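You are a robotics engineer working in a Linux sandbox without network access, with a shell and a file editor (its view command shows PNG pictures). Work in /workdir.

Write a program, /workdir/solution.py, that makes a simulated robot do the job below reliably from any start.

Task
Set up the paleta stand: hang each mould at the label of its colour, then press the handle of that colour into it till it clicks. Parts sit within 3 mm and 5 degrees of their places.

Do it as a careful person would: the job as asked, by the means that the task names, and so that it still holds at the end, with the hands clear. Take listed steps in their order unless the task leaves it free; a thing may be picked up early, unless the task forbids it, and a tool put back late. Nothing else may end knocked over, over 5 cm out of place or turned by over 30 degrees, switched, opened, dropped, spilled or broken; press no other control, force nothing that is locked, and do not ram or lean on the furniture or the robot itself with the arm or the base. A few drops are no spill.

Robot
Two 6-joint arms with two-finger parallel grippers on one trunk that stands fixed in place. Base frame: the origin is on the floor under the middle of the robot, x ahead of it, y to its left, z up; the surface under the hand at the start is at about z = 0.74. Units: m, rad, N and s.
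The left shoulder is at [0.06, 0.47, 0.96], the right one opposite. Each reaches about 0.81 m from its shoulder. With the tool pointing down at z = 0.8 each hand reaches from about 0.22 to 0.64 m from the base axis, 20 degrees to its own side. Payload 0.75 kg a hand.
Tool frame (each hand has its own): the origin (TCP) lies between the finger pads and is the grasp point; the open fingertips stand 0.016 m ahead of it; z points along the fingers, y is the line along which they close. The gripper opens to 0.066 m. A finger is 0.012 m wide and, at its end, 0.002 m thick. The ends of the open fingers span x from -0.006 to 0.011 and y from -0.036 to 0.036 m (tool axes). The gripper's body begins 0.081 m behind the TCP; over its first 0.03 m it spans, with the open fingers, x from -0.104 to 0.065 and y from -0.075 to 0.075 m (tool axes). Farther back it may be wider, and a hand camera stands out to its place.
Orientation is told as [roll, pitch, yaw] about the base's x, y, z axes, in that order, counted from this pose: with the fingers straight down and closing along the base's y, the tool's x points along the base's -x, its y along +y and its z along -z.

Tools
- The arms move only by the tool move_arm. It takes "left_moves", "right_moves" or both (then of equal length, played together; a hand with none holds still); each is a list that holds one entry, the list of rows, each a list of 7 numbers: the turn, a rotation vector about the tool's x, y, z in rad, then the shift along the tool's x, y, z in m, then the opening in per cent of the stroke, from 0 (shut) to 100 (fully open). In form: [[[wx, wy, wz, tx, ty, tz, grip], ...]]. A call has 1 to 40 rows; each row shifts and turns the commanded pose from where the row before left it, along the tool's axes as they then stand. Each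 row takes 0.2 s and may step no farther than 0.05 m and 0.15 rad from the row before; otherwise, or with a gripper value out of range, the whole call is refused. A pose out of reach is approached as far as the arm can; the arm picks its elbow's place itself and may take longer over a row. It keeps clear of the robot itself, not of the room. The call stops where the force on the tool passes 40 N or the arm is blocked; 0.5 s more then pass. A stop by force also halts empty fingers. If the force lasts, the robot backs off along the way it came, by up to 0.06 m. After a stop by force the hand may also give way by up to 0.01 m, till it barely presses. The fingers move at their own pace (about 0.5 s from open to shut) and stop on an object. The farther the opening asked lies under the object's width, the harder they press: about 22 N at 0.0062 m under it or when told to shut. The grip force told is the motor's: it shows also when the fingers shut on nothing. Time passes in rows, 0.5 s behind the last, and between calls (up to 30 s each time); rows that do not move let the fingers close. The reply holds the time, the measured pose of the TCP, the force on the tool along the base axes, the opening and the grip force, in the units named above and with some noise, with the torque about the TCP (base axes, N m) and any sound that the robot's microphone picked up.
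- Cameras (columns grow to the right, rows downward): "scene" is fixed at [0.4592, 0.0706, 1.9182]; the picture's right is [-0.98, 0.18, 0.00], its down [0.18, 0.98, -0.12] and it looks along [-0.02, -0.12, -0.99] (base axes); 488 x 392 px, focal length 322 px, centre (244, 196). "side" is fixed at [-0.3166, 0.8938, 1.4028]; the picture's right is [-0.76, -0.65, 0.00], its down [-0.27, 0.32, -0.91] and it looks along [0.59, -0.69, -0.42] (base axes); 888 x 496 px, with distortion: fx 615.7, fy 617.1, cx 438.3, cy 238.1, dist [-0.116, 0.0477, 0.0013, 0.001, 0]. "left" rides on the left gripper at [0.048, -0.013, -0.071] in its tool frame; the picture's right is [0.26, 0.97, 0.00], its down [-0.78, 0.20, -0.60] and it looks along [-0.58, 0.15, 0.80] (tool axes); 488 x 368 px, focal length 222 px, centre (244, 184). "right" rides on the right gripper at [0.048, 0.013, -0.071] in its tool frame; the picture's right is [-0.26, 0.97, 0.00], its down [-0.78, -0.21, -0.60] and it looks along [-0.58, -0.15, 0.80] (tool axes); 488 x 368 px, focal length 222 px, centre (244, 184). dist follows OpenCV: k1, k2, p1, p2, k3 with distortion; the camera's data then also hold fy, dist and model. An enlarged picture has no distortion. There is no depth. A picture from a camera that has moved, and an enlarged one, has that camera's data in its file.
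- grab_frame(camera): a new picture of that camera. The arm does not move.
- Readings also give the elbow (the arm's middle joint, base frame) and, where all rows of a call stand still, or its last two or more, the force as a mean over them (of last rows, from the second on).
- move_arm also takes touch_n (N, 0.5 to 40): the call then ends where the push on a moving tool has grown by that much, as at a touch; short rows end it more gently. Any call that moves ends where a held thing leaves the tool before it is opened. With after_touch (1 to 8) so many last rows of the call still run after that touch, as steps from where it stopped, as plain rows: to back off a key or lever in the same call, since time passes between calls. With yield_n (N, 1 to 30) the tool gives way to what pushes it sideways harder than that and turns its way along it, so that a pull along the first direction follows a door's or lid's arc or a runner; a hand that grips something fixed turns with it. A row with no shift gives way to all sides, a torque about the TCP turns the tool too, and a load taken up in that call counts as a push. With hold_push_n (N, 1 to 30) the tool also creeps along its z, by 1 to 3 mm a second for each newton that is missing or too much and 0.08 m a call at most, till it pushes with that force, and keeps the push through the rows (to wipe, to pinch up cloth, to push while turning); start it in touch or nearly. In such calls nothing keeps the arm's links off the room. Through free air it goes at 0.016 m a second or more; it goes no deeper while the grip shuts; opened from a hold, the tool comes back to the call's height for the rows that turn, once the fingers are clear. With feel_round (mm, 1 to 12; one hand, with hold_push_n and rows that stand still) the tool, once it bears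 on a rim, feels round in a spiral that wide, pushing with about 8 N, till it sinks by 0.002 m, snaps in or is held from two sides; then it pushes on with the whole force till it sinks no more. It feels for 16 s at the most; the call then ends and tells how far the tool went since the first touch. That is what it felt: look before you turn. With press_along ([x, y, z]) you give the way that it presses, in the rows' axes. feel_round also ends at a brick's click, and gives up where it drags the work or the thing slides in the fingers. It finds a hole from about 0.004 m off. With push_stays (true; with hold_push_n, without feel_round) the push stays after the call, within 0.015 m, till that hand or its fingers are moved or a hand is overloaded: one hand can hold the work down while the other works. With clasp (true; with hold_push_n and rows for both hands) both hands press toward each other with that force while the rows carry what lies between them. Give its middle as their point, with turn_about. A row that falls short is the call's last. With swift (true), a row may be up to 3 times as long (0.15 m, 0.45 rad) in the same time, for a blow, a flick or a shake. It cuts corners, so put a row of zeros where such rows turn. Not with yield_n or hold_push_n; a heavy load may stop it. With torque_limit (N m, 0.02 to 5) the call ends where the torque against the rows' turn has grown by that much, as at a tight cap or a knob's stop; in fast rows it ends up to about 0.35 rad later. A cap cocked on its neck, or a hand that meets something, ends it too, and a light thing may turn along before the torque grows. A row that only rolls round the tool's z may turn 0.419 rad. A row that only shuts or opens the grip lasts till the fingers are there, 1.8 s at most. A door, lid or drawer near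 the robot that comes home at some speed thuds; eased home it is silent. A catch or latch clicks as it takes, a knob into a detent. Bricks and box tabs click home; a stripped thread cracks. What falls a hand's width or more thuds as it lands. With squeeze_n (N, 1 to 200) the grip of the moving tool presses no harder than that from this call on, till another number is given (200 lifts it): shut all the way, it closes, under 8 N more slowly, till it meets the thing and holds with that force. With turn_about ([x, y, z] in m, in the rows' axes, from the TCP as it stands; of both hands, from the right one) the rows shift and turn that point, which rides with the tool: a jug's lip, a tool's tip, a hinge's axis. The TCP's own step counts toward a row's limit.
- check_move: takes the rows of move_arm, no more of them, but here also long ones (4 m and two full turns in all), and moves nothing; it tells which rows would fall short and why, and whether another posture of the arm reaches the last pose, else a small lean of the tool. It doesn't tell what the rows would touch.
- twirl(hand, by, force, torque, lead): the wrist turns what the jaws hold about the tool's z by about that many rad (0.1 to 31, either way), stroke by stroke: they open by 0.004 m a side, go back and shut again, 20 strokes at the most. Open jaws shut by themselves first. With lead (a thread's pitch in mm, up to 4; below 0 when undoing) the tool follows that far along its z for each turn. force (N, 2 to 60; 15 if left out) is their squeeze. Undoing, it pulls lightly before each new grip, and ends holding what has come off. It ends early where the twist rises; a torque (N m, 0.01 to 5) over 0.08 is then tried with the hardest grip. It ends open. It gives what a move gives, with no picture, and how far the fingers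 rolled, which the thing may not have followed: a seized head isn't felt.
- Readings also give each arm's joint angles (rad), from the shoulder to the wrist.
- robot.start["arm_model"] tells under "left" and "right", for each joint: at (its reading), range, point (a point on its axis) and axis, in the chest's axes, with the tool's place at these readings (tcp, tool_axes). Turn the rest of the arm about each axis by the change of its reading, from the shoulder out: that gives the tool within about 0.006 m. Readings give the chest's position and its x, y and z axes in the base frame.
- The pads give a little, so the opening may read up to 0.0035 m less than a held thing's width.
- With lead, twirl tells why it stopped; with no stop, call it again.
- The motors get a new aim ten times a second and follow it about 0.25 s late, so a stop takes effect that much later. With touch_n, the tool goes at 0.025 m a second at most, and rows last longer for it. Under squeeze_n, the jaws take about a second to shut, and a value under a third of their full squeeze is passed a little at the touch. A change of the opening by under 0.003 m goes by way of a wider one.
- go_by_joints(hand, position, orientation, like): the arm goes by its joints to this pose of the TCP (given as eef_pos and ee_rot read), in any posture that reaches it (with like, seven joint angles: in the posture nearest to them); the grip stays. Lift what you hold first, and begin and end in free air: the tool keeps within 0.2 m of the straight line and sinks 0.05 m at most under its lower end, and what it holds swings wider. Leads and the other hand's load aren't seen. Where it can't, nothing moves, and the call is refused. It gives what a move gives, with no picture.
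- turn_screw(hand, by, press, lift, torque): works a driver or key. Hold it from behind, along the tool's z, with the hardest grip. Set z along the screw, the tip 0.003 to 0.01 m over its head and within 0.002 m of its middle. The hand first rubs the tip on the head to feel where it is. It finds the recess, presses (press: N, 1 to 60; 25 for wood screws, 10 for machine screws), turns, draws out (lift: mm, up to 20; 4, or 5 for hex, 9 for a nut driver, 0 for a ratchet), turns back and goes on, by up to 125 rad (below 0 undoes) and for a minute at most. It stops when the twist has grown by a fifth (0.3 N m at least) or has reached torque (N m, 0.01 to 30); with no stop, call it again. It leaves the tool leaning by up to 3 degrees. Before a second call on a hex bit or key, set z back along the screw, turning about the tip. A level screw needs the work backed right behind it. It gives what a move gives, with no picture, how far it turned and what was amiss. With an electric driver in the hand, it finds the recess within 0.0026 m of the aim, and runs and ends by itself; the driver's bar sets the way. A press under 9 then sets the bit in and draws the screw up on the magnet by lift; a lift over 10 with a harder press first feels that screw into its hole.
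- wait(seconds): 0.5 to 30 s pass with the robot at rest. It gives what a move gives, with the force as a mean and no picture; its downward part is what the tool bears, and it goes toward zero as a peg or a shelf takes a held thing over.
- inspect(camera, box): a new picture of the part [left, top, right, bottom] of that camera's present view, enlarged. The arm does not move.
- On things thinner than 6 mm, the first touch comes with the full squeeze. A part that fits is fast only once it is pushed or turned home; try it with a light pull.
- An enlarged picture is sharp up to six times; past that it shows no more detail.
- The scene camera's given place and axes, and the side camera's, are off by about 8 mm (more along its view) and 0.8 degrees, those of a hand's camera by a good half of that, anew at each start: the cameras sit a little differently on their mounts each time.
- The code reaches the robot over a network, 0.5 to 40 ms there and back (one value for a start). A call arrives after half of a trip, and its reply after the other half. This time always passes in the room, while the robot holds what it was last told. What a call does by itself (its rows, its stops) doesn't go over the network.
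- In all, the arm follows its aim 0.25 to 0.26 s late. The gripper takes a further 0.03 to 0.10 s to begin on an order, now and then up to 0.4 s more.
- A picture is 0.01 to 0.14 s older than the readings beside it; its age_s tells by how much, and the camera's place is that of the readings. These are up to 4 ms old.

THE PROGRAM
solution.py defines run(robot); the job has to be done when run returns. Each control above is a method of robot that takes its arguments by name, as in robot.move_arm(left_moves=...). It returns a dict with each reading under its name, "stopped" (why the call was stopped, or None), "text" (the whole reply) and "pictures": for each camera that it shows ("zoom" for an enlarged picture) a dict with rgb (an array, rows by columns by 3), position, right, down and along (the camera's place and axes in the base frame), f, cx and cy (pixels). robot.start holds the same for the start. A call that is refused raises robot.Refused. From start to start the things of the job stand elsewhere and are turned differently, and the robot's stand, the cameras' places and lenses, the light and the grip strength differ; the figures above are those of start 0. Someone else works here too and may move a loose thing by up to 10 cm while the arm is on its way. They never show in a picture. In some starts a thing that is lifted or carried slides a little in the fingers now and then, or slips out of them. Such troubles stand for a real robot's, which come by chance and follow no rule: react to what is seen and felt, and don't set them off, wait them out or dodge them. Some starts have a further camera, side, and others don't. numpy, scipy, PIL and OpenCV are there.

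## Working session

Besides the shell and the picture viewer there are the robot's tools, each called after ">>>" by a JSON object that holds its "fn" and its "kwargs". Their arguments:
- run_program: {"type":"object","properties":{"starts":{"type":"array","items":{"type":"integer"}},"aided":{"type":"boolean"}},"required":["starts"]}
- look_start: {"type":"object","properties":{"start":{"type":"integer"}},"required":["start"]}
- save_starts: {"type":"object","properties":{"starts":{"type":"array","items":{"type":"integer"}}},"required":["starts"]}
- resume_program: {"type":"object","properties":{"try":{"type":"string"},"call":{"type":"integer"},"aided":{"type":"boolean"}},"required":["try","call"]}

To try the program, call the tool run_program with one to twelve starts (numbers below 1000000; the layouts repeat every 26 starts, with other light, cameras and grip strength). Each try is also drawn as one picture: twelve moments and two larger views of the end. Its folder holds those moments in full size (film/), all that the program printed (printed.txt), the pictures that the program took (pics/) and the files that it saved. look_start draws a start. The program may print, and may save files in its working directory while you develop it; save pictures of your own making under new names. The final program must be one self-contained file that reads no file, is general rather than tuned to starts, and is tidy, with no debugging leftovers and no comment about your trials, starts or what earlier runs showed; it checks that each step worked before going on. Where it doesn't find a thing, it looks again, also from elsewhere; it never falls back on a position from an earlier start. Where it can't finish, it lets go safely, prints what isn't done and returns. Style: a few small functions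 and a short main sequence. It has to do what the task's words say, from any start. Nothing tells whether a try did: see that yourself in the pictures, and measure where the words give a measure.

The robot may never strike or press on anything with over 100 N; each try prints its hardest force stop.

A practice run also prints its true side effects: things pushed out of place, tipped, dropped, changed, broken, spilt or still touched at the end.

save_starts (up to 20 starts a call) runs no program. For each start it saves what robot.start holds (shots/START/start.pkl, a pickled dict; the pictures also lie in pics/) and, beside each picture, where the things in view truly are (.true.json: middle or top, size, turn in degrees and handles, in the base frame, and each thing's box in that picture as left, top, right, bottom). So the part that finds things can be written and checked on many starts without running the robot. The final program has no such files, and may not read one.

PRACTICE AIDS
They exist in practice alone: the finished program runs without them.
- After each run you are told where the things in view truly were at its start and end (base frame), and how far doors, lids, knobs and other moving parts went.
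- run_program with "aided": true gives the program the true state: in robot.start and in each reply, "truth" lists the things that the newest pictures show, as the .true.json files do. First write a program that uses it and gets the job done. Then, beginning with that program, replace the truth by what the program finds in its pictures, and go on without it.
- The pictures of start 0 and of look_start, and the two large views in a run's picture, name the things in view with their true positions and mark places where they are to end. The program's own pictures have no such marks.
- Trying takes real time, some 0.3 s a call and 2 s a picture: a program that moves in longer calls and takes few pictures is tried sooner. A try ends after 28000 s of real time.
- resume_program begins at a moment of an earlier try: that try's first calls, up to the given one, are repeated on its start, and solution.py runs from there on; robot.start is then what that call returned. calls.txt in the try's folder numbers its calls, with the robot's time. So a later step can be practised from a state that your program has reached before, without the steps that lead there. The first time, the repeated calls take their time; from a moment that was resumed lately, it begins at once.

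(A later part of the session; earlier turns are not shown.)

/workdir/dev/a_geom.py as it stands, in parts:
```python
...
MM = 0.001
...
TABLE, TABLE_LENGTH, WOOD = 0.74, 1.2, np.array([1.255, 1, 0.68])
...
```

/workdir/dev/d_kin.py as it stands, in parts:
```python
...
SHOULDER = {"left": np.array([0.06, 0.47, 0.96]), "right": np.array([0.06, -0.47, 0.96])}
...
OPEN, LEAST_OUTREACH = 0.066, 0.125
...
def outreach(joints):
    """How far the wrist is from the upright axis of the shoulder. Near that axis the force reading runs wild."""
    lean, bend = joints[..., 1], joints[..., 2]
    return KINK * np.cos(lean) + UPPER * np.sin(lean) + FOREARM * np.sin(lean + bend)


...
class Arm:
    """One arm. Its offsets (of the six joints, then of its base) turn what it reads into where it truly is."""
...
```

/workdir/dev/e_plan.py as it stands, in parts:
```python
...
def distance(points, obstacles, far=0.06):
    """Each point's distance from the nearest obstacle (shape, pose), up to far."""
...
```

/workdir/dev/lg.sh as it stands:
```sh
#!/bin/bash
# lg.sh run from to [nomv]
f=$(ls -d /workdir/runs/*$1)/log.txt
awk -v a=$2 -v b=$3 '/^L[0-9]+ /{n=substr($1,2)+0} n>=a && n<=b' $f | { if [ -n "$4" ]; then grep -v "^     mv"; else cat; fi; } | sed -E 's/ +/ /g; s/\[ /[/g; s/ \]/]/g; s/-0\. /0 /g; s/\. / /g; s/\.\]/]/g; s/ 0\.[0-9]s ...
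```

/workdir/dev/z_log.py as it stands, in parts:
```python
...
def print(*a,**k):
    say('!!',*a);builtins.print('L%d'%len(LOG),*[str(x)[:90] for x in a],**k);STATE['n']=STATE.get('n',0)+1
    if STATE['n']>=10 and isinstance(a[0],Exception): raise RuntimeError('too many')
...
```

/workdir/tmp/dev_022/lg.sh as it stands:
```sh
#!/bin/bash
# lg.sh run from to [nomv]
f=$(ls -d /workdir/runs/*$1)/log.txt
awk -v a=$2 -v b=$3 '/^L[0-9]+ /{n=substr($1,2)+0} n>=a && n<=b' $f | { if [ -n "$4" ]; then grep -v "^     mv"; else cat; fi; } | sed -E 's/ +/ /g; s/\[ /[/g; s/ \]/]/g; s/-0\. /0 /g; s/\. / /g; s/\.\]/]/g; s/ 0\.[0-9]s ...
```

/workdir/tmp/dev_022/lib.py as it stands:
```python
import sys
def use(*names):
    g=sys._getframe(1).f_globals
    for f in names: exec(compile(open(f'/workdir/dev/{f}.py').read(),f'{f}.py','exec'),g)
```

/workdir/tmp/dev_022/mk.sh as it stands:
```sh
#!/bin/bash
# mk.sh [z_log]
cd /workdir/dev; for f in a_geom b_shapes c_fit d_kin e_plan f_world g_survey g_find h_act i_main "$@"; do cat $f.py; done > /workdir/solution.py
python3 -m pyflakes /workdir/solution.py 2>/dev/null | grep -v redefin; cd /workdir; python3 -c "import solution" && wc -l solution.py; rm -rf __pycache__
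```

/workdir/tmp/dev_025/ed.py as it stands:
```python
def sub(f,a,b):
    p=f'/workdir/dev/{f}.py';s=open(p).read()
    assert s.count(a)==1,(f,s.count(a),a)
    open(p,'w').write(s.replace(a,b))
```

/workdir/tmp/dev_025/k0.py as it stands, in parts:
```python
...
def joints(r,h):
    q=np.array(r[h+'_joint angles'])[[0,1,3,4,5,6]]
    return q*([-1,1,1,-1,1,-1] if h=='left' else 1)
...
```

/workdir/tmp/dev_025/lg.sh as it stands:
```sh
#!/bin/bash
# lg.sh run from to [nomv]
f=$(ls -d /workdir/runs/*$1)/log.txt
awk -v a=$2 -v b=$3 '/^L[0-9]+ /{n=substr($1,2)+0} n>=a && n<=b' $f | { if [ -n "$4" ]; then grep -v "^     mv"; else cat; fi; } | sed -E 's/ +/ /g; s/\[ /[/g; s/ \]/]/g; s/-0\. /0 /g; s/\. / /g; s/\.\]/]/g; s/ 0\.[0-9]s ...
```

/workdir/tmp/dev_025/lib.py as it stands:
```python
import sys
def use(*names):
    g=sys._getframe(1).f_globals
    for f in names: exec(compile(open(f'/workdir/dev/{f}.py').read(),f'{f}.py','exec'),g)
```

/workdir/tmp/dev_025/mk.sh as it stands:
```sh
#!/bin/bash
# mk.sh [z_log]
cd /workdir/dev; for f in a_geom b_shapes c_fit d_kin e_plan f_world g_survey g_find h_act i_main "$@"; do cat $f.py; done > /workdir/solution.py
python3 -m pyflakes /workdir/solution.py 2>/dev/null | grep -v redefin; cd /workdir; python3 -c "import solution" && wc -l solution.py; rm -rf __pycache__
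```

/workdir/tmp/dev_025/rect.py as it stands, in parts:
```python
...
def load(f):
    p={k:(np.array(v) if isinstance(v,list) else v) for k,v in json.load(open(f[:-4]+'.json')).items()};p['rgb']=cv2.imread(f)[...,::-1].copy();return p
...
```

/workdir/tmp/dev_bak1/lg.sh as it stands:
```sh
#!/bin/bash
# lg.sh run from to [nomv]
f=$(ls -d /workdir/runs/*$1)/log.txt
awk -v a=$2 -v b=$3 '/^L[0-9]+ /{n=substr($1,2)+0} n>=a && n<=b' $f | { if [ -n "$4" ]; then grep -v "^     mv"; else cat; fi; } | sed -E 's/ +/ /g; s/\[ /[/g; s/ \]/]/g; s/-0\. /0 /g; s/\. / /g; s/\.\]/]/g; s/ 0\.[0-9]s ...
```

```bash
cd /workdir; awk '$1<=304{printf "%s:%s%s ",$1,substr($4,1,2),($4=="go_by_joints"?"!!":"")}' runs/041_start1026/calls.txt | sed -E 's/([0-9]+:in )+/IN /g'; echo; ls runs/041_start1026/pics | grep png | grep -v zoom | awk -F_ '$1<=340{printf "%s%s ",$1,substr($2,1,1)}'
```

```text
1:go!! 2:mo 3:go!! 4:mo 5:gr IN 12:mo 13:gr 14:mo 15:mo 16:gr 17:mo 18:gr 19:mo 20:mo 21:gr 22:mo 23:gr 24:mo 25:mo 26:gr 27:mo 28:mo 29:gr 30:mo 31:mo 32:gr 33:mo 34:gr 35:mo 36:gr 37:mo 38:mo 39:mo 40:mo 41:gr 42:mo 43:mo 44:mo 45:mo 46:mo 47:gr 48:mo 49:gr 50:mo 51:gr 52:mo 53:mo 54:gr 55:mo 56:mo 57:gr 58:mo 59:mo 60:mo 61:mo 62:go!! 63:mo 64:gr IN 71:mo 72:gr 73:mo 74:gr 75:mo 76:gr 77:mo 78:mo 79:gr 80:mo 81:mo 82:gr 83:mo 84:mo 85:gr 86:mo 87:gr 88:mo 89:gr 90:mo 91:mo 92:mo 93:mo 94:gr 95:mo 96:mo 97:mo 98:mo 99:mo 100:gr 101:mo 102:gr 103:mo 104:gr 105:mo 106:mo 107:mo 108:gr 109:mo 110:mo 111:gr 112:mo 113:mo 114:gr 115:mo 116:gr 117:mo 118:gr 119:mo 120:mo 121:gr 122:mo 123:mo 124:mo 125:gr 126:mo 127:mo 128:gr 129:mo 130:gr 131:mo 132:mo 133:gr 134:mo 135:mo 136:gr 137:mo 138:mo 139:mo 140:go!! 141:mo 142:gr IN 149:mo 150:gr 151:mo 152:gr 153:mo 154:gr 155:mo 156:mo 157:mo 158:gr 159:mo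 160:mo 161:gr 162:mo 163:mo 164:gr 165:mo 166:gr 167:mo 168:gr 169:mo 170:mo 171:gr 172:mo 173:mo 174:mo 175:gr 176:mo 177:mo 178:gr 179:mo 180:gr 181:mo 182:mo 183:gr 184:mo 185:mo 186:gr 187:mo 188:mo 189:gr 190:mo 191:mo 192:go!! 193:mo 194:gr IN 201:mo 202:gr 203:mo 204:gr 205:mo 206:gr 207:mo 208:mo 209:gr 210:mo 211:mo 212:gr 213:mo 214:mo 215:gr 216:mo 217:gr 218:mo 219:gr 220:mo 221:mo 222:mo 223:mo 224:gr 225:mo 226:mo 227:mo 228:mo 229:gr 230:mo 231:gr 232:mo 233:gr 234:mo 235:mo 236:gr 237:mo 238:mo 239:gr 240:mo 241:mo 242:gr 243:mo 244:gr 245:mo 246:gr 247:mo 248:gr 249:mo 250:mo 251:mo 252:mo 253:gr 254:mo 255:mo 256:mo 257:mo 258:mo 259:gr 260:mo 261:gr 262:mo 263:gr 264:mo 265:mo 266:gr 267:mo 268:mo 269:gr 270:mo 271:mo 272:gr 273:mo 274:gr 275:mo 276:gr 277:mo 278:mo 279:gr 280:mo 281:mo 282:mo 283:gr 284:mo 285:mo 286:gr 287:mo 288:gr 289:mo 290:mo 291:mo 292:mo 293:gr 294:mo 295:gr 296:mo 297:mo 298:gr 299:mo 300:mo 301:gr 302:mo 303:gr 304:mo 
000l 000r 000s 000s 006s 015l 019r 021r 026l 028l 031l 035l 038l 041l 043l 048l 055l 058l 060l 063l 067l 075s 084l 086l 089l 092l 095l 098l 101l 103l 108l 115l 118l 120l 124l 127l 131l 133l 135l 138l 143l 147r 149r 152r 155r 162s 170l 173l 175l 179l 182l 185l 188l 190l 193l 197l 201r 203r 206r 209r 213r 218s 226r 228r 231r 234r 237r 240r 242r 244r 250r 255r 257r 259r 262r 266r 269r 271r 273r 275r 280r 287r 289r 291r 294r 298r 301r 303r 305r 308r 313r 316l 318l 323l 325l 328l 332l 334l 336l 339s 
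```

```bash
cd /workdir; cat > solution.py <<'EOF'
def run(robot):
    s = robot.start
    print("left before", s["left_eef_pos"], s["left_joint angles"], s.get("stopped"))
    r = robot.move_arm(left_moves=[[[0, 0, 0, 0, 0, -0.03, 100], [0, 0, 0, 0, 0, -0.03, 100]]])
    print("left after", r["left_eef_pos"], r["left_joint angles"])
EOF
```

```text
(no output)
```

>>> {"fn": "resume_program", "kwargs": {"try": "041_start1026", "call": 138, "aided": true}}

```text
start 1026: the program ran to its end; ended at 182 s after 1 calls; force stops 0; side effects: none; picture: runs/046_start1026/film.png
truly, at the start (base frame, m): paleta stand middle [0.553, 0.013, 0.779], turned -86.0 degrees; green paleta mould middle [0.495, 0.3, 0.765], turned -93.0 degrees; pink paleta mould middle [0.502, 0.444, 0.765], turned -93.0 degrees; yellow paleta mould middle [0.492, 0.228, 0.765], turned -93.0 degrees; white paleta mould middle [0.498, 0.372, 0.765], turned -93.0 degrees; green paleta handle middle [0.383, -0.277, 0.758], turned -159.0 degrees; pink paleta handle middle [0.513, -0.449, 0.758], turned -59.0 degrees; yellow paleta handle middle [0.329, -0.203, 0.756], turned -31.0 degrees; white paleta handle middle [0.586, -0.251, 0.816], turned -106.0 degrees; mould board middle [0.497, 0.336, 0.748], turned -93.0 degrees; handle holder middle [0.535, -0.284, 0.78], turned -106.0 degrees
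truly, at the end (base frame, m): paleta stand middle [0.553, 0.013, 0.779], turned -86.0 degrees; green paleta mould middle [0.544, 0.118, 0.796], turned 94.0 degrees; pink paleta mould middle [0.55, 0.048, 0.796], turned 95.0 degrees; yellow paleta mould middle [0.359, 0.103, 0.753], turned -1.0 degrees; white paleta mould middle [0.498, 0.372, 0.765], turned -93.0 degrees; green paleta handle middle [0.383, -0.277, 0.758], turned -159.0 degrees; pink paleta handle middle [0.513, -0.449, 0.758], turned -59.0 degrees; yellow paleta handle middle [0.329, -0.203, 0.756], turned -31.0 degrees; white paleta handle middle [0.586, -0.251, 0.816], turned -106.0 degrees; mould board middle [0.497, 0.336, 0.748], turned -93.0 degrees; paleta leaflet middle [0.759, 0.046, 0.873], turned -94.0 degrees; handle holder middle [0.535, -0.284, 0.78], turned -106.0 degrees
left before [0.1725, 0.5478, 1.1395] [-0.606, -0.63, 0.0, 1.857, 0.002, 2.0, -0.002] stopped in row 3 (right hand): the held thing left the tool; the commanded pose is now the measured one
left after [0.1754, 0.5505, 1.196] [-0.613, -0.541, 0.0, 1.599, 0.002, 2.169, -0.007]
```

>>> {"fn": "resume_program", "kwargs": {"try": "041_start1026", "call": 193, "aided": true}}

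```text
start 1026: the program ran to its end; ended at 253 s after 1 calls; force stops 0; side effects: none; picture: runs/047_start1026/film.png
truly, at the start (base frame, m): paleta stand middle [0.553, 0.013, 0.779], turned -86.0 degrees; green paleta mould middle [0.495, 0.3, 0.765], turned -93.0 degrees; pink paleta mould middle [0.502, 0.444, 0.765], turned -93.0 degrees; yellow paleta mould middle [0.492, 0.228, 0.765], turned -93.0 degrees; white paleta mould middle [0.498, 0.372, 0.765], turned -93.0 degrees; green paleta handle middle [0.383, -0.277, 0.758], turned -159.0 degrees; pink paleta handle middle [0.513, -0.449, 0.758], turned -59.0 degrees; yellow paleta handle middle [0.329, -0.203, 0.756], turned -31.0 degrees; white paleta handle middle [0.586, -0.251, 0.816], turned -106.0 degrees; mould board middle [0.497, 0.336, 0.748], turned -93.0 degrees; handle holder middle [0.535, -0.284, 0.78], turned -106.0 degrees
truly, at the end (base frame, m): paleta stand middle [0.553, 0.013, 0.779], turned -86.0 degrees; green paleta mould middle [0.544, 0.118, 0.796], turned 94.0 degrees; pink paleta mould middle [0.55, 0.048, 0.796], turned 95.0 degrees; yellow paleta mould middle [0.359, 0.103, 0.753], turned -1.0 degrees; white paleta mould middle [0.56, -0.091, 0.796], turned 94.0 degrees; green paleta handle middle [0.383, -0.277, 0.758], turned -159.0 degrees; pink paleta handle middle [0.513, -0.449, 0.758], turned -59.0 degrees; yellow paleta handle middle [0.329, -0.203, 0.756], turned -31.0 degrees; white paleta handle middle [0.586, -0.251, 0.816], turned -106.0 degrees
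left before [0.1734, 0.5487, 1.1381] [-0.609, -0.625, 0.0, 1.861, 0.002, 1.998, -0.003] None
left after [0.1743, 0.549, 1.1967] [-0.607, -0.546, 0.0, 1.599, 0.002, 2.173, -0.003]
```

```bash
cd /workdir; cp dev/final_candidate_1.py solution.py
```

```text
(no output)
```

```bash
cd /workdir; cat > solution.py <<'EOF'
def run(robot):
    up, down = [[0, 0, 0, 0, 0, -0.03, 100]], [[0, 0, 0, 0, 0, 0.03, 100]]
    def probe(tag):
        robot.move_arm(left_moves=[up])
        r = robot.move_arm(left_moves=[down])
        print(tag, r["left_eef_pos"], r["left_ee_rot"])
    probe("first"); probe("no stop")
    for k in range(4):
        r = robot.move_arm(right_moves=[[[0, 0, 0, 0.03 * (-1) ** k, 0, 0, 100]] * 2], touch_n=0.5)
        probe("after " + str(r["stopped"])[:70])
EOF
```

```text
(no output)
```

>>> {"fn": "run_program", "kwargs": {"starts": [1026], "aided": true}}

```text
start 1026: the program ran to its end; ended at 13 s after 16 calls; force stops 0; side effects: none; picture: runs/048_start1026/film.png
truly, at the start (base frame, m): paleta stand middle [0.553, 0.013, 0.779], turned -86.0 degrees; green paleta mould middle [0.495, 0.3, 0.765], turned -93.0 degrees; pink paleta mould middle [0.502, 0.444, 0.765], turned -93.0 degrees; yellow paleta mould middle [0.492, 0.228, 0.765], turned -93.0 degrees; white paleta mould middle [0.498, 0.372, 0.765], turned -93.0 degrees; green paleta handle middle [0.383, -0.277, 0.758], turned -159.0 degrees; pink paleta handle middle [0.513, -0.449, 0.758], turned -59.0 degrees; yellow paleta handle middle [0.329, -0.203, 0.756], turned -31.0 degrees; white paleta handle middle [0.586, -0.251, 0.816], turned -106.0 degrees; mould board middle [0.497, 0.336, 0.748], turned -93.0 degrees; handle holder middle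 [0.535, -0.284, 0.78], turned -106.0 degrees
truly, at the end (base frame, m): paleta stand middle [0.553, 0.013, 0.779], turned -86.0 degrees; green paleta mould middle [0.495, 0.3, 0.765], turned -93.0 degrees; pink paleta mould middle [0.502, 0.444, 0.765], turned -93.0 degrees; yellow paleta mould middle [0.492, 0.228, 0.765], turned -93.0 degrees; white paleta mould middle [0.498, 0.372, 0.765], turned -93.0 degrees; green paleta handle middle [0.383, -0.277, 0.758], turned -159.0 degrees; pink paleta handle middle [0.513, -0.449, 0.758], turned -59.0 degrees; yellow paleta handle middle [0.329, -0.203, 0.756], turned -31.0 degrees; white paleta handle middle [0.586, -0.251, 0.816], turned -106.0 degrees; mould board middle [0.497, 0.336, 0.748], turned -93.0 degrees; handle holder middle [0.535, -0.284, 0.78], turned -106.0 degrees
first [0.3669, 0.2007, 1.0074] [0.007, 0.005, -0.002]
no stop [0.3673, 0.2001, 1.0078] [0.007, 0.003, -0.002]
after stopped in row 1 (right hand): the force on the tool changed by as muc [0.3686, 0.1996, 1.012] [0.003, 0.0, 0.0]
after stopped in row 1 (right hand): the force on the tool changed by as muc [0.3685, 0.2, 1.0117] [0.005, 0.0, 0.0]
after stopped in row 1 (right hand): the force on the tool changed by as muc [0.3689, 0.1997, 1.012] [0.004, -0.002, 0.0]
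after stopped in row 1 (right hand): the force on the tool changed by as muc [0.3697, 0.1989, 1.0154] [0.002, -0.004, 0.0]
```

```bash
cd /workdir; cp dev/final_candidate_1.py solution.py
```

```text
(no output)
```

```bash
cd /workdir; cat > solution.py <<'EOF'
def run(robot):
    up, down = [[0, 0, 0, 0, 0, -0.03, 100]], [[0, 0, 0, 0, 0, 0.03, 100]]
    def probe(tag):
        robot.move_arm(left_moves=[up])
        r = robot.move_arm(left_moves=[down])
        print(tag, r["left_eef_pos"], r["left_ee_rot"])
        return r
    probe("first"); r = probe("no stop")
    for k in range(3):
        p = list(r["right_eef_pos"]); p[2] += 0.01
        robot.go_by_joints(hand="right", position=p, orientation=r["right_ee_rot"])
        r = probe("after go_by_joints")
    for k in range(2):
        s = robot.move_arm(right_moves=[[[0] * 6 + [100]] * 2], hold_push_n=16, feel_round=5)["stopped"]
        r = probe("after feel_round " + str(s)[:40])
EOF
cd dev; W=200 ./lg.sh 042_start1037 72 77; W=200 ./lg.sh 042_start1028 99 108
```

```text
L72 r t276 d [0 0 0 0 -0.4 0.2] st:50/61 st:53/62 load:48/51 d[0.4 -0.6 -0.2 0.7 -0.1 1.4] E[-3 8 3] tilt 1/1 rel[1 0 3]
 mv r 3 err [-0.5 0.2 -0.2 -0.8 -3.4 -4.8] q F [-9.2 -12.3 -1.6] o6.8
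 mv r 3 err [-0.5 0.5 -0.1 -0.5 -1.3 -2.8] q F [-10.1 -10.8 -1.8] o6.8
 mv r 4 err [-0.2 0.2 0.1 -1.3 0 1.3] q F [3.6 3.2 -4] o6.8
L73 r t278 d [0 0 0 0 -0.3 0.2] st:55/62 load:47/48 d[-0.5 0.5 0.2 0.2 0.2 1.3] E[-3 7 1] tilt 1/1 rel[0 -1 1]
 mv r 3 err [0.7 -0.7 0.1 1.5 2 6.9] q F [11.9 12.1 -0.3] o6.8
 mv r 16 err [-0.1 0.1 0.1 -1.1 -0.5 -1.4] q F [1.8 1.5 3.6] o6.8
 mv r 2 err [-0.3 0.3 0 -1.2 -0.4 -3.2] q F [-8.8 -11.1 -1.2] o6.8
 mv r 4 err [0.1 0 0.1 0.5 1.7 0.2] q F [2.8 2.8 -3.1] o6.8
 mv r 6 err [0.8 -0.6 -0.1 2.1 3.1 4.9] q F [-4.7 -5 6.2] o6.8
 mv r 0 err [0.7 -0.6 -0.1 2 3.1 6.9] q F [-1.5 -1.2 8.7] o6.8
 mv r 0 err [0.8 -0.6 -0.1 2.3 3.4 8.7] q F [2.9 2.4 10.2] o6.8
!! the yellow handle did not click
## recover
 mv r 75 err [-1.1 0.5 -0.8 3.5 -9.3 -3.7] q F [0.5 0.5 -5.8] o6.8
L74 SURVEY le:117/117 st:170/170 ho:161/179 bo:292/336 pm:52/75 ym:14/20 gh:38/65 ph:130/133 wh:132/133
L75 r t303 d [0.4 0.1 0 0.4 1.5 0.2] st:86/88 pm:23/23 ym:36/38 load:41/46 d[-0.3 -1.9 0.3 -2.4 0.1 -0.5] E[-4 8 -2] tilt 3/7 rel[0 0 -2]
## press
 mv r 28 err [-0.1 0 0 0 -0.2 -0.8] q F [-11.5 -13.3 -3.3] o6.8
L76 r t306 d [-0.1 0 0 0.3 -0.1 -0.3] ym:24/25 st:96/101 load:43/48 d[0.1 -2 0.1 -0.4 -0.3 0.4] E[-3 9 1] tilt 1/4 rel[1 1 0]
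 mv r 29 err [0 0.1 -0.1 0.8 0 0.1] q F [2.1 1.6 3.7] o6.8
L77 r t307 d [0 0 0 0.1 0.4 0.7] ym:25/25 st:80/82 load:45/48 d[0 -0.1 0 0.1 0 0] E[-3 9 1] tilt 0/2 rel[1 1 0]
 mv r 14 err [0 0 -0.1 0.1 0.6 -0.8] q F [1.9 2.4 3.5] o6.8
 mv r 14 err [-0.1 0.1 -0.3 -0.7 -0.6 -1.5] q F [3.3 3.3 4.2] o6.8
 mv r 10 err [0 -0.1 0 -0.3 -0.1 1.5] q F [1.5 1.8 3.9] o6.8
 mv r 14 err [0 -0.2 0.2 -0.2 1 0.4] q F [1.8 1.7 3.3] o6.8
L99 r t383 d [0 0 0 0 0 0] load:6/9 d[0.1 -0.6 0 0.1 0 -0.6] E[-10 0 -5] tilt 0/8 rel[-5 -4 -5] 2.1s
 mv r 7 err [0.2 -0.5 -0.1 1 0 5.6] q F [-1.6 -2.3 4.3] o6.6
 mv r 18 err [0.2 -0.4 -0.1 0.1 -0.6 0.8] q F [-2.2 -1.6 4.1] o6.6
 mv r 17 err [-0.2 0.4 -0.2 -1 -1.2 -3.1] q F [-5.8 -4.9 4.9] o6.6
 mv r 11 err [-0.5 0.2 0.4 -1.7 0.7 -0.9] q F [-5 -4.6 5.6] o6.6
 mv r 1 err [0.1 0.2 0.3 -0.5 0.1 -0.8] q F [-4.4 -5.4 4.8] o6.6
L100 r t389 d [-0.2 0 0 0 -0.2 -0.7] bo:49/51 load:6/8 d[0 0.2 0 0 0 0.3] E[-10 0 -5] tilt 0/7 rel[-5 -4 -5] 1.9s
 mv r 13 err [0 0.2 0 -1.5 1.3 -0.5] q F [-3.9 -4.6 5] o6.6
 mv r 1 err [0.1 -0.1 0.1 -0.7 0.8 0.2] q F [-4.7 -3.1 4.7] o6.6
 mv r 2 err [0 0 0.1 0.5 0 -1.1] q F [-5.2 -4 5] o6.6
 mv r 2 err [0.6 -0.9 0.2 1.8 0.8 9] q F [-6.5 -5.1 9.1] o6.6
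!! the pink handle did not click
## recover
 mv r 65 err [-1.4 1.5 -0.9 3.8 -9.6 -9.6] q F [7 6.2 -7.3] o6.6
L101 SURVEY le:125/125 st:358/363 ho:262/272 bo:322/329 ym:85/126 wm:107/128 gh:65/65 yh:58/65 wh:125/126
L102 r t413 d [0 0 0 0 0 0] load:6/8 d[0.2 -8.5 0.3 2.3 -0.2 -8.2] E[-15 -4 3] tilt 7/10 rel[-9 -7 3] 1.4s
## lay_down
 mv r 254 err [0.2 0.2 -0.1 -2 1.1 -2] q [0.72, 0.4, 2.06, -0.8, 0.78, -0.4] F [1.1 1.2 2.2] o6.6
L103 r t428 d [-0.4 0.1 0.2 0.4 0.5 -0.6] st:61/70 ho:50/54 wm:30/31 wh:79/93 load:7/10 d[-0.2 3 0.2 -1.9 -0.1 1.9] E[-9 8 9] tilt 67/73 rel[-4 5 9] 1.8s
 mv r 4 err [-0.2 0.3 -0.3 -0.8 0 -1.4] q F [6.1 5.8 -5.6] o6.6
L104 r t431 d [-0.1 0.1 0 0 -0.1 -0.5] st:57/65 ho:51/53 wm:29/29 wh:77/93 load:6/10 d[0 -0.1 0 0 0 -0.1] E[-9 8 9] tilt 70/75 rel[-4 5 9] 1.4s
 mv r 11 err [-0.3 0.4 0.2 -1.4 -1.7 -0.7] q F [-1.5 -1.3 3.9] o6.6
 mv r 9 err [-0.1 -0.4 0.2 2 -1 1.7] q F [-1.5 -0.7 10] o7.0
L105 r t434 d [0 0 -0.1 0.1 -0.3 0.4] st:56/63 ho:47/48 wh:79/90 load:8/10 d[0 0 0 0 0 -0.1] E[-8 8 8] tilt 70/77 rel[-4 5 8] 2.2s
 mv r 8 err [-0.4 -0.9 -0.9 4.7 -5.6 6.4] q F [-3.8 -11.1 15.9] o7.0
## let_go
 mv r 40 err [0 -0.1 0 1.5 0.6 0.3] q F [6.2 4.8 -6.5] o14.7
L106 r t439 d [0 0.1 0 -0.2 0.1 -0.3] st:74/87 ho:37/42 wm:38/40 wh:75/91 ph:2/45 ph:1/40 [ph 43/44 m38] E[-8 1 3] tilt 107/100 2.1s
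!! the pink handle is not where it was
## recover
 mv r 448 err [-0.4 -0.4 0.1 -1.6 -1.4 -1.1] q [-0.31, -0.63, 1.86, -0.01, 1.99, -0.01] F [1.6 0.7 -4.7] o14.7
L107 SURVEY le:125/125 st:441/441 ho:257/272 bo:323/329 pm:106/124 ym:91/126 wm:105/128 gh:65/65 ph:102/128 ph:126/129 yh:63/65 wh:125/126
## pick yh r2 w24 p7^ [373.5 -420 810.3]
 mv r 264 err [0 0.3 -0.4 -2.6 0.4 0.8] q [0.18, 0.07, 1.64, 0.0, 1.6, -0.37] F [-8.7 -1.6 -3.5] o48.6
L108 r t449 d [-0.8 0 -0.6 0.7 -0.7 1.7] ho:152/167 wm:40/44 ph:60/61 wh:98/98 yh:54/55 E[-5 4 11] tilt 5/4
 mv r 124 err [0 0 0 -2.4 -0.2 1] q [0.17, 0.16, 1.95, -0.0, 1.18, -0.37] F [0.3 0.2 3.1] o48.6
```

>>> {"fn": "run_program", "kwargs": {"starts": [1026], "aided": true}}

```text
start 1026: the program ran to its end; ended at 38 s after 19 calls; force stops 0; side effects: none; picture: runs/049_start1026/film.png
truly, at the start (base frame, m): paleta stand middle [0.553, 0.013, 0.779], turned -86.0 degrees; green paleta mould middle [0.495, 0.3, 0.765], turned -93.0 degrees; pink paleta mould middle [0.502, 0.444, 0.765], turned -93.0 degrees; yellow paleta mould middle [0.492, 0.228, 0.765], turned -93.0 degrees; white paleta mould middle [0.498, 0.372, 0.765], turned -93.0 degrees; green paleta handle middle [0.383, -0.277, 0.758], turned -159.0 degrees; pink paleta handle middle [0.513, -0.449, 0.758], turned -59.0 degrees; yellow paleta handle middle [0.329, -0.203, 0.756], turned -31.0 degrees; white paleta handle middle [0.586, -0.251, 0.816], turned -106.0 degrees; mould board middle [0.497, 0.336, 0.748], turned -93.0 degrees; handle holder middle [0.535, -0.284, 0.78], turned -106.0 degrees
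truly, at the end (base frame, m): paleta stand middle [0.553, 0.013, 0.779], turned -86.0 degrees; green paleta mould middle [0.495, 0.3, 0.765], turned -93.0 degrees; pink paleta mould middle [0.502, 0.444, 0.765], turned -93.0 degrees; yellow paleta mould middle [0.492, 0.228, 0.765], turned -93.0 degrees; white paleta mould middle [0.498, 0.372, 0.765], turned -93.0 degrees; green paleta handle middle [0.383, -0.277, 0.758], turned -159.0 degrees; pink paleta handle middle [0.513, -0.449, 0.758], turned -59.0 degrees; yellow paleta handle middle [0.329, -0.203, 0.756], turned -31.0 degrees; white paleta handle middle [0.586, -0.251, 0.816], turned -106.0 degrees; mould board middle [0.497, 0.336, 0.748], turned -93.0 degrees; handle holder middle [0.535, -0.284, 0.78], turned -106.0 degrees
first [0.367, 0.2003, 1.0078] [0.007, 0.005, -0.002]
no stop [0.3671, 0.2002, 1.0079] [0.007, 0.005, -0.002]
after go_by_joints [0.367, 0.2005, 1.0079] [0.007, 0.005, -0.002]
after go_by_joints [0.3681, 0.201, 1.008] [0.005, 0.004, 0.0]
after go_by_joints [0.3672, 0.2017, 1.0061] [0.009, 0.005, 0.0]
after feel_round None [0.367, 0.2018, 1.0056] [0.01, 0.007, 0.0]
after feel_round None [0.3671, 0.2015, 1.0069] [0.009, 0.004, -0.002]
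```

```bash
cd /workdir; cp dev/final_candidate_1.py solution.py
```

```text
(no output)
```

```bash
cd /workdir/dev; cat ed.py; grep -n "in_step" [a-i]_*.py; python3 - <<'EOF'
from ed import sub
sub('d_kin','''    """One arm. Its offsets (of the six joints, then of its base) turn what it reads into where it truly is."""

    def __init__(self, robot, side):
        self.robot, self.side, self.opening = robot, side, OPEN
''','''    """One arm. Its offsets (of the six joints, then of its base) turn what it reads into where it truly is.

    The arms share the list in_step, which holds the one whose commanded pose is known: a stop changes that of both.
    """

    def __init__(self, robot, side, in_step):
        self.robot, self.side, self.in_step, self.opening = robot, side, in_step, OPEN
''')
sub('d_kin','self.load = self.grip = self.width = self.aim = None','self.load = self.grip = self.width = self.aim = self.wall = None')
sub('d_kin','self.deliveries, self.in_step, self.clicked, self.grounded = 0, False, False, False','self.deliveries, self.clicked, self.grounded = 0, False, False')
sub('d_kin','self.aim, self.in_step = joints, True','self.aim, self.in_step[:] = joints, [self]')
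sub('d_kin','''            self.aim, self.in_step = self.joints, False
            raise''','''            self.aim, self.in_step[:] = self.joints, []
            raise''')
sub('d_kin','''        self.aim, self.in_step = self.joints, False

    def shift_by''','''        self.aim, self.in_step[:] = self.joints, []

    def shift_by''')
sub('d_kin','if not self.in_step:','if self not in self.in_step:')
sub('d_kin','''    def at_ease(self):''','''    def elbow_room(self, joints):
        """How far the back of the elbow stays from the wall on the right, counted up to a safe distance."""
        swing, lean = joints[..., 0], joints[..., 1]
        sideways = np.sin(swing) * (0.34 * np.sin(lean) - 0.045 * np.cos(lean)) - 0.05 * abs(np.cos(swing))
        return np.minimum(SHOULDER[self.side][1] + sideways - self.wall, ELBOW_ROOM)

    def at_ease(self):''')
sub('d_kin','OPEN, LEAST_OUTREACH = 0.066, 0.125','OPEN, LEAST_OUTREACH, ELBOW_ROOM = 0.066, 0.125, 0.045')
sub('e_plan','''        wrist = abs(joints[..., 4]).min(2)
''','''        wrist, out, elbow = (value.min(2) for value in (abs(joints[..., 4]), outreach(joints), arm.elbow_room(joints)))
''')
sub('e_plan','marks += 20 * np.minimum(outreach(joints).min(2) - 0.2, 0)','marks += 20 * np.minimum(out - 0.2, 0) + 200 * (elbow - ELBOW_ROOM)')
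sub('e_plan','(outreach(joints).min(2) > LEAST_OUTREACH))]','(out > LEAST_OUTREACH) & (elbow > ELBOW_ROOM / 2))]')
sub('f_world','''        self.robot, self.arms, self.chance = robot, [Arm(robot, side) for side in SHOULDER], np.random.default_rng(0)
''','''        self.robot, self.chance, in_step = robot, np.random.default_rng(0), []
        self.arms = [Arm(robot, side, in_step) for side in SHOULDER]
''')
sub('f_world','''        top = TABLE / MM
''','''        for arm in self.arms:
            arm.wall = right
        top = TABLE / MM
''')
sub('h_act','''        return out and over.all() and''','''        out &= arm.elbow_room(joints).min() > arm.elbow_room(ends).min() - 2 * MM
        return out and over.all() and''')
sub('h_act','joints = joints[abs(joints - near).max(1) < 0.9]','joints = joints[(abs(joints - near).max(1) < 0.9) & (arm.elbow_room(joints) > arm.elbow_room(near) - MM)]')
EOF
./mk.sh z_log
cat > t_up2.py <<'EOF'
from lib import use
use('a_geom','b_shapes','c_fit','d_kin','dbg')
out=[]
for p in sorted(glob.glob('/workdir/runs/0[234]*/log.pkl')):
    T=pickle.load(open(p,'rb'))
    if 'table' not in T[-1]: continue
    q=np.array([r['joints'] for r in T if r['side']=='right']);a=Arm.__new__(Arm);a.side='right';a.wall=T[-1]['table'][1]
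    out.append((round(float(a.elbow_room(q).min()),3),p[14:-8]))
print(sorted(out)[:12],len(out))
EOF
python3 t_up2.py
```

```text
def sub(f,a,b):
    p=f'/workdir/dev/{f}.py';s=open(p).read()
    assert s.count(a)==1,(f,s.count(a),a)
    open(p,'w').write(s.replace(a,b))
d_kin.py:85:        self.deliveries, self.in_step, self.clicked, self.grounded = 0, False, False, False
d_kin.py:144:        self.aim, self.in_step = joints, True
d_kin.py:149:            self.aim, self.in_step = self.joints, False
d_kin.py:189:        if not self.in_step:
d_kin.py:234:        self.aim, self.in_step = self.joints, False
1842 solution.py
[(0.013, '025_start19'), (0.021, '032_start71'), (0.028, '032_start76'), (0.04, '032_start69'), (0.044, '042_start1026'), (0.045, '021_start0'), (0.045, '021_start1'), (0.045, '021_start2'), (0.045, '021_start3'), (0.045, '022_start1'), (0.045, '022_start2'), (0.045, '022_start3')] 90
```

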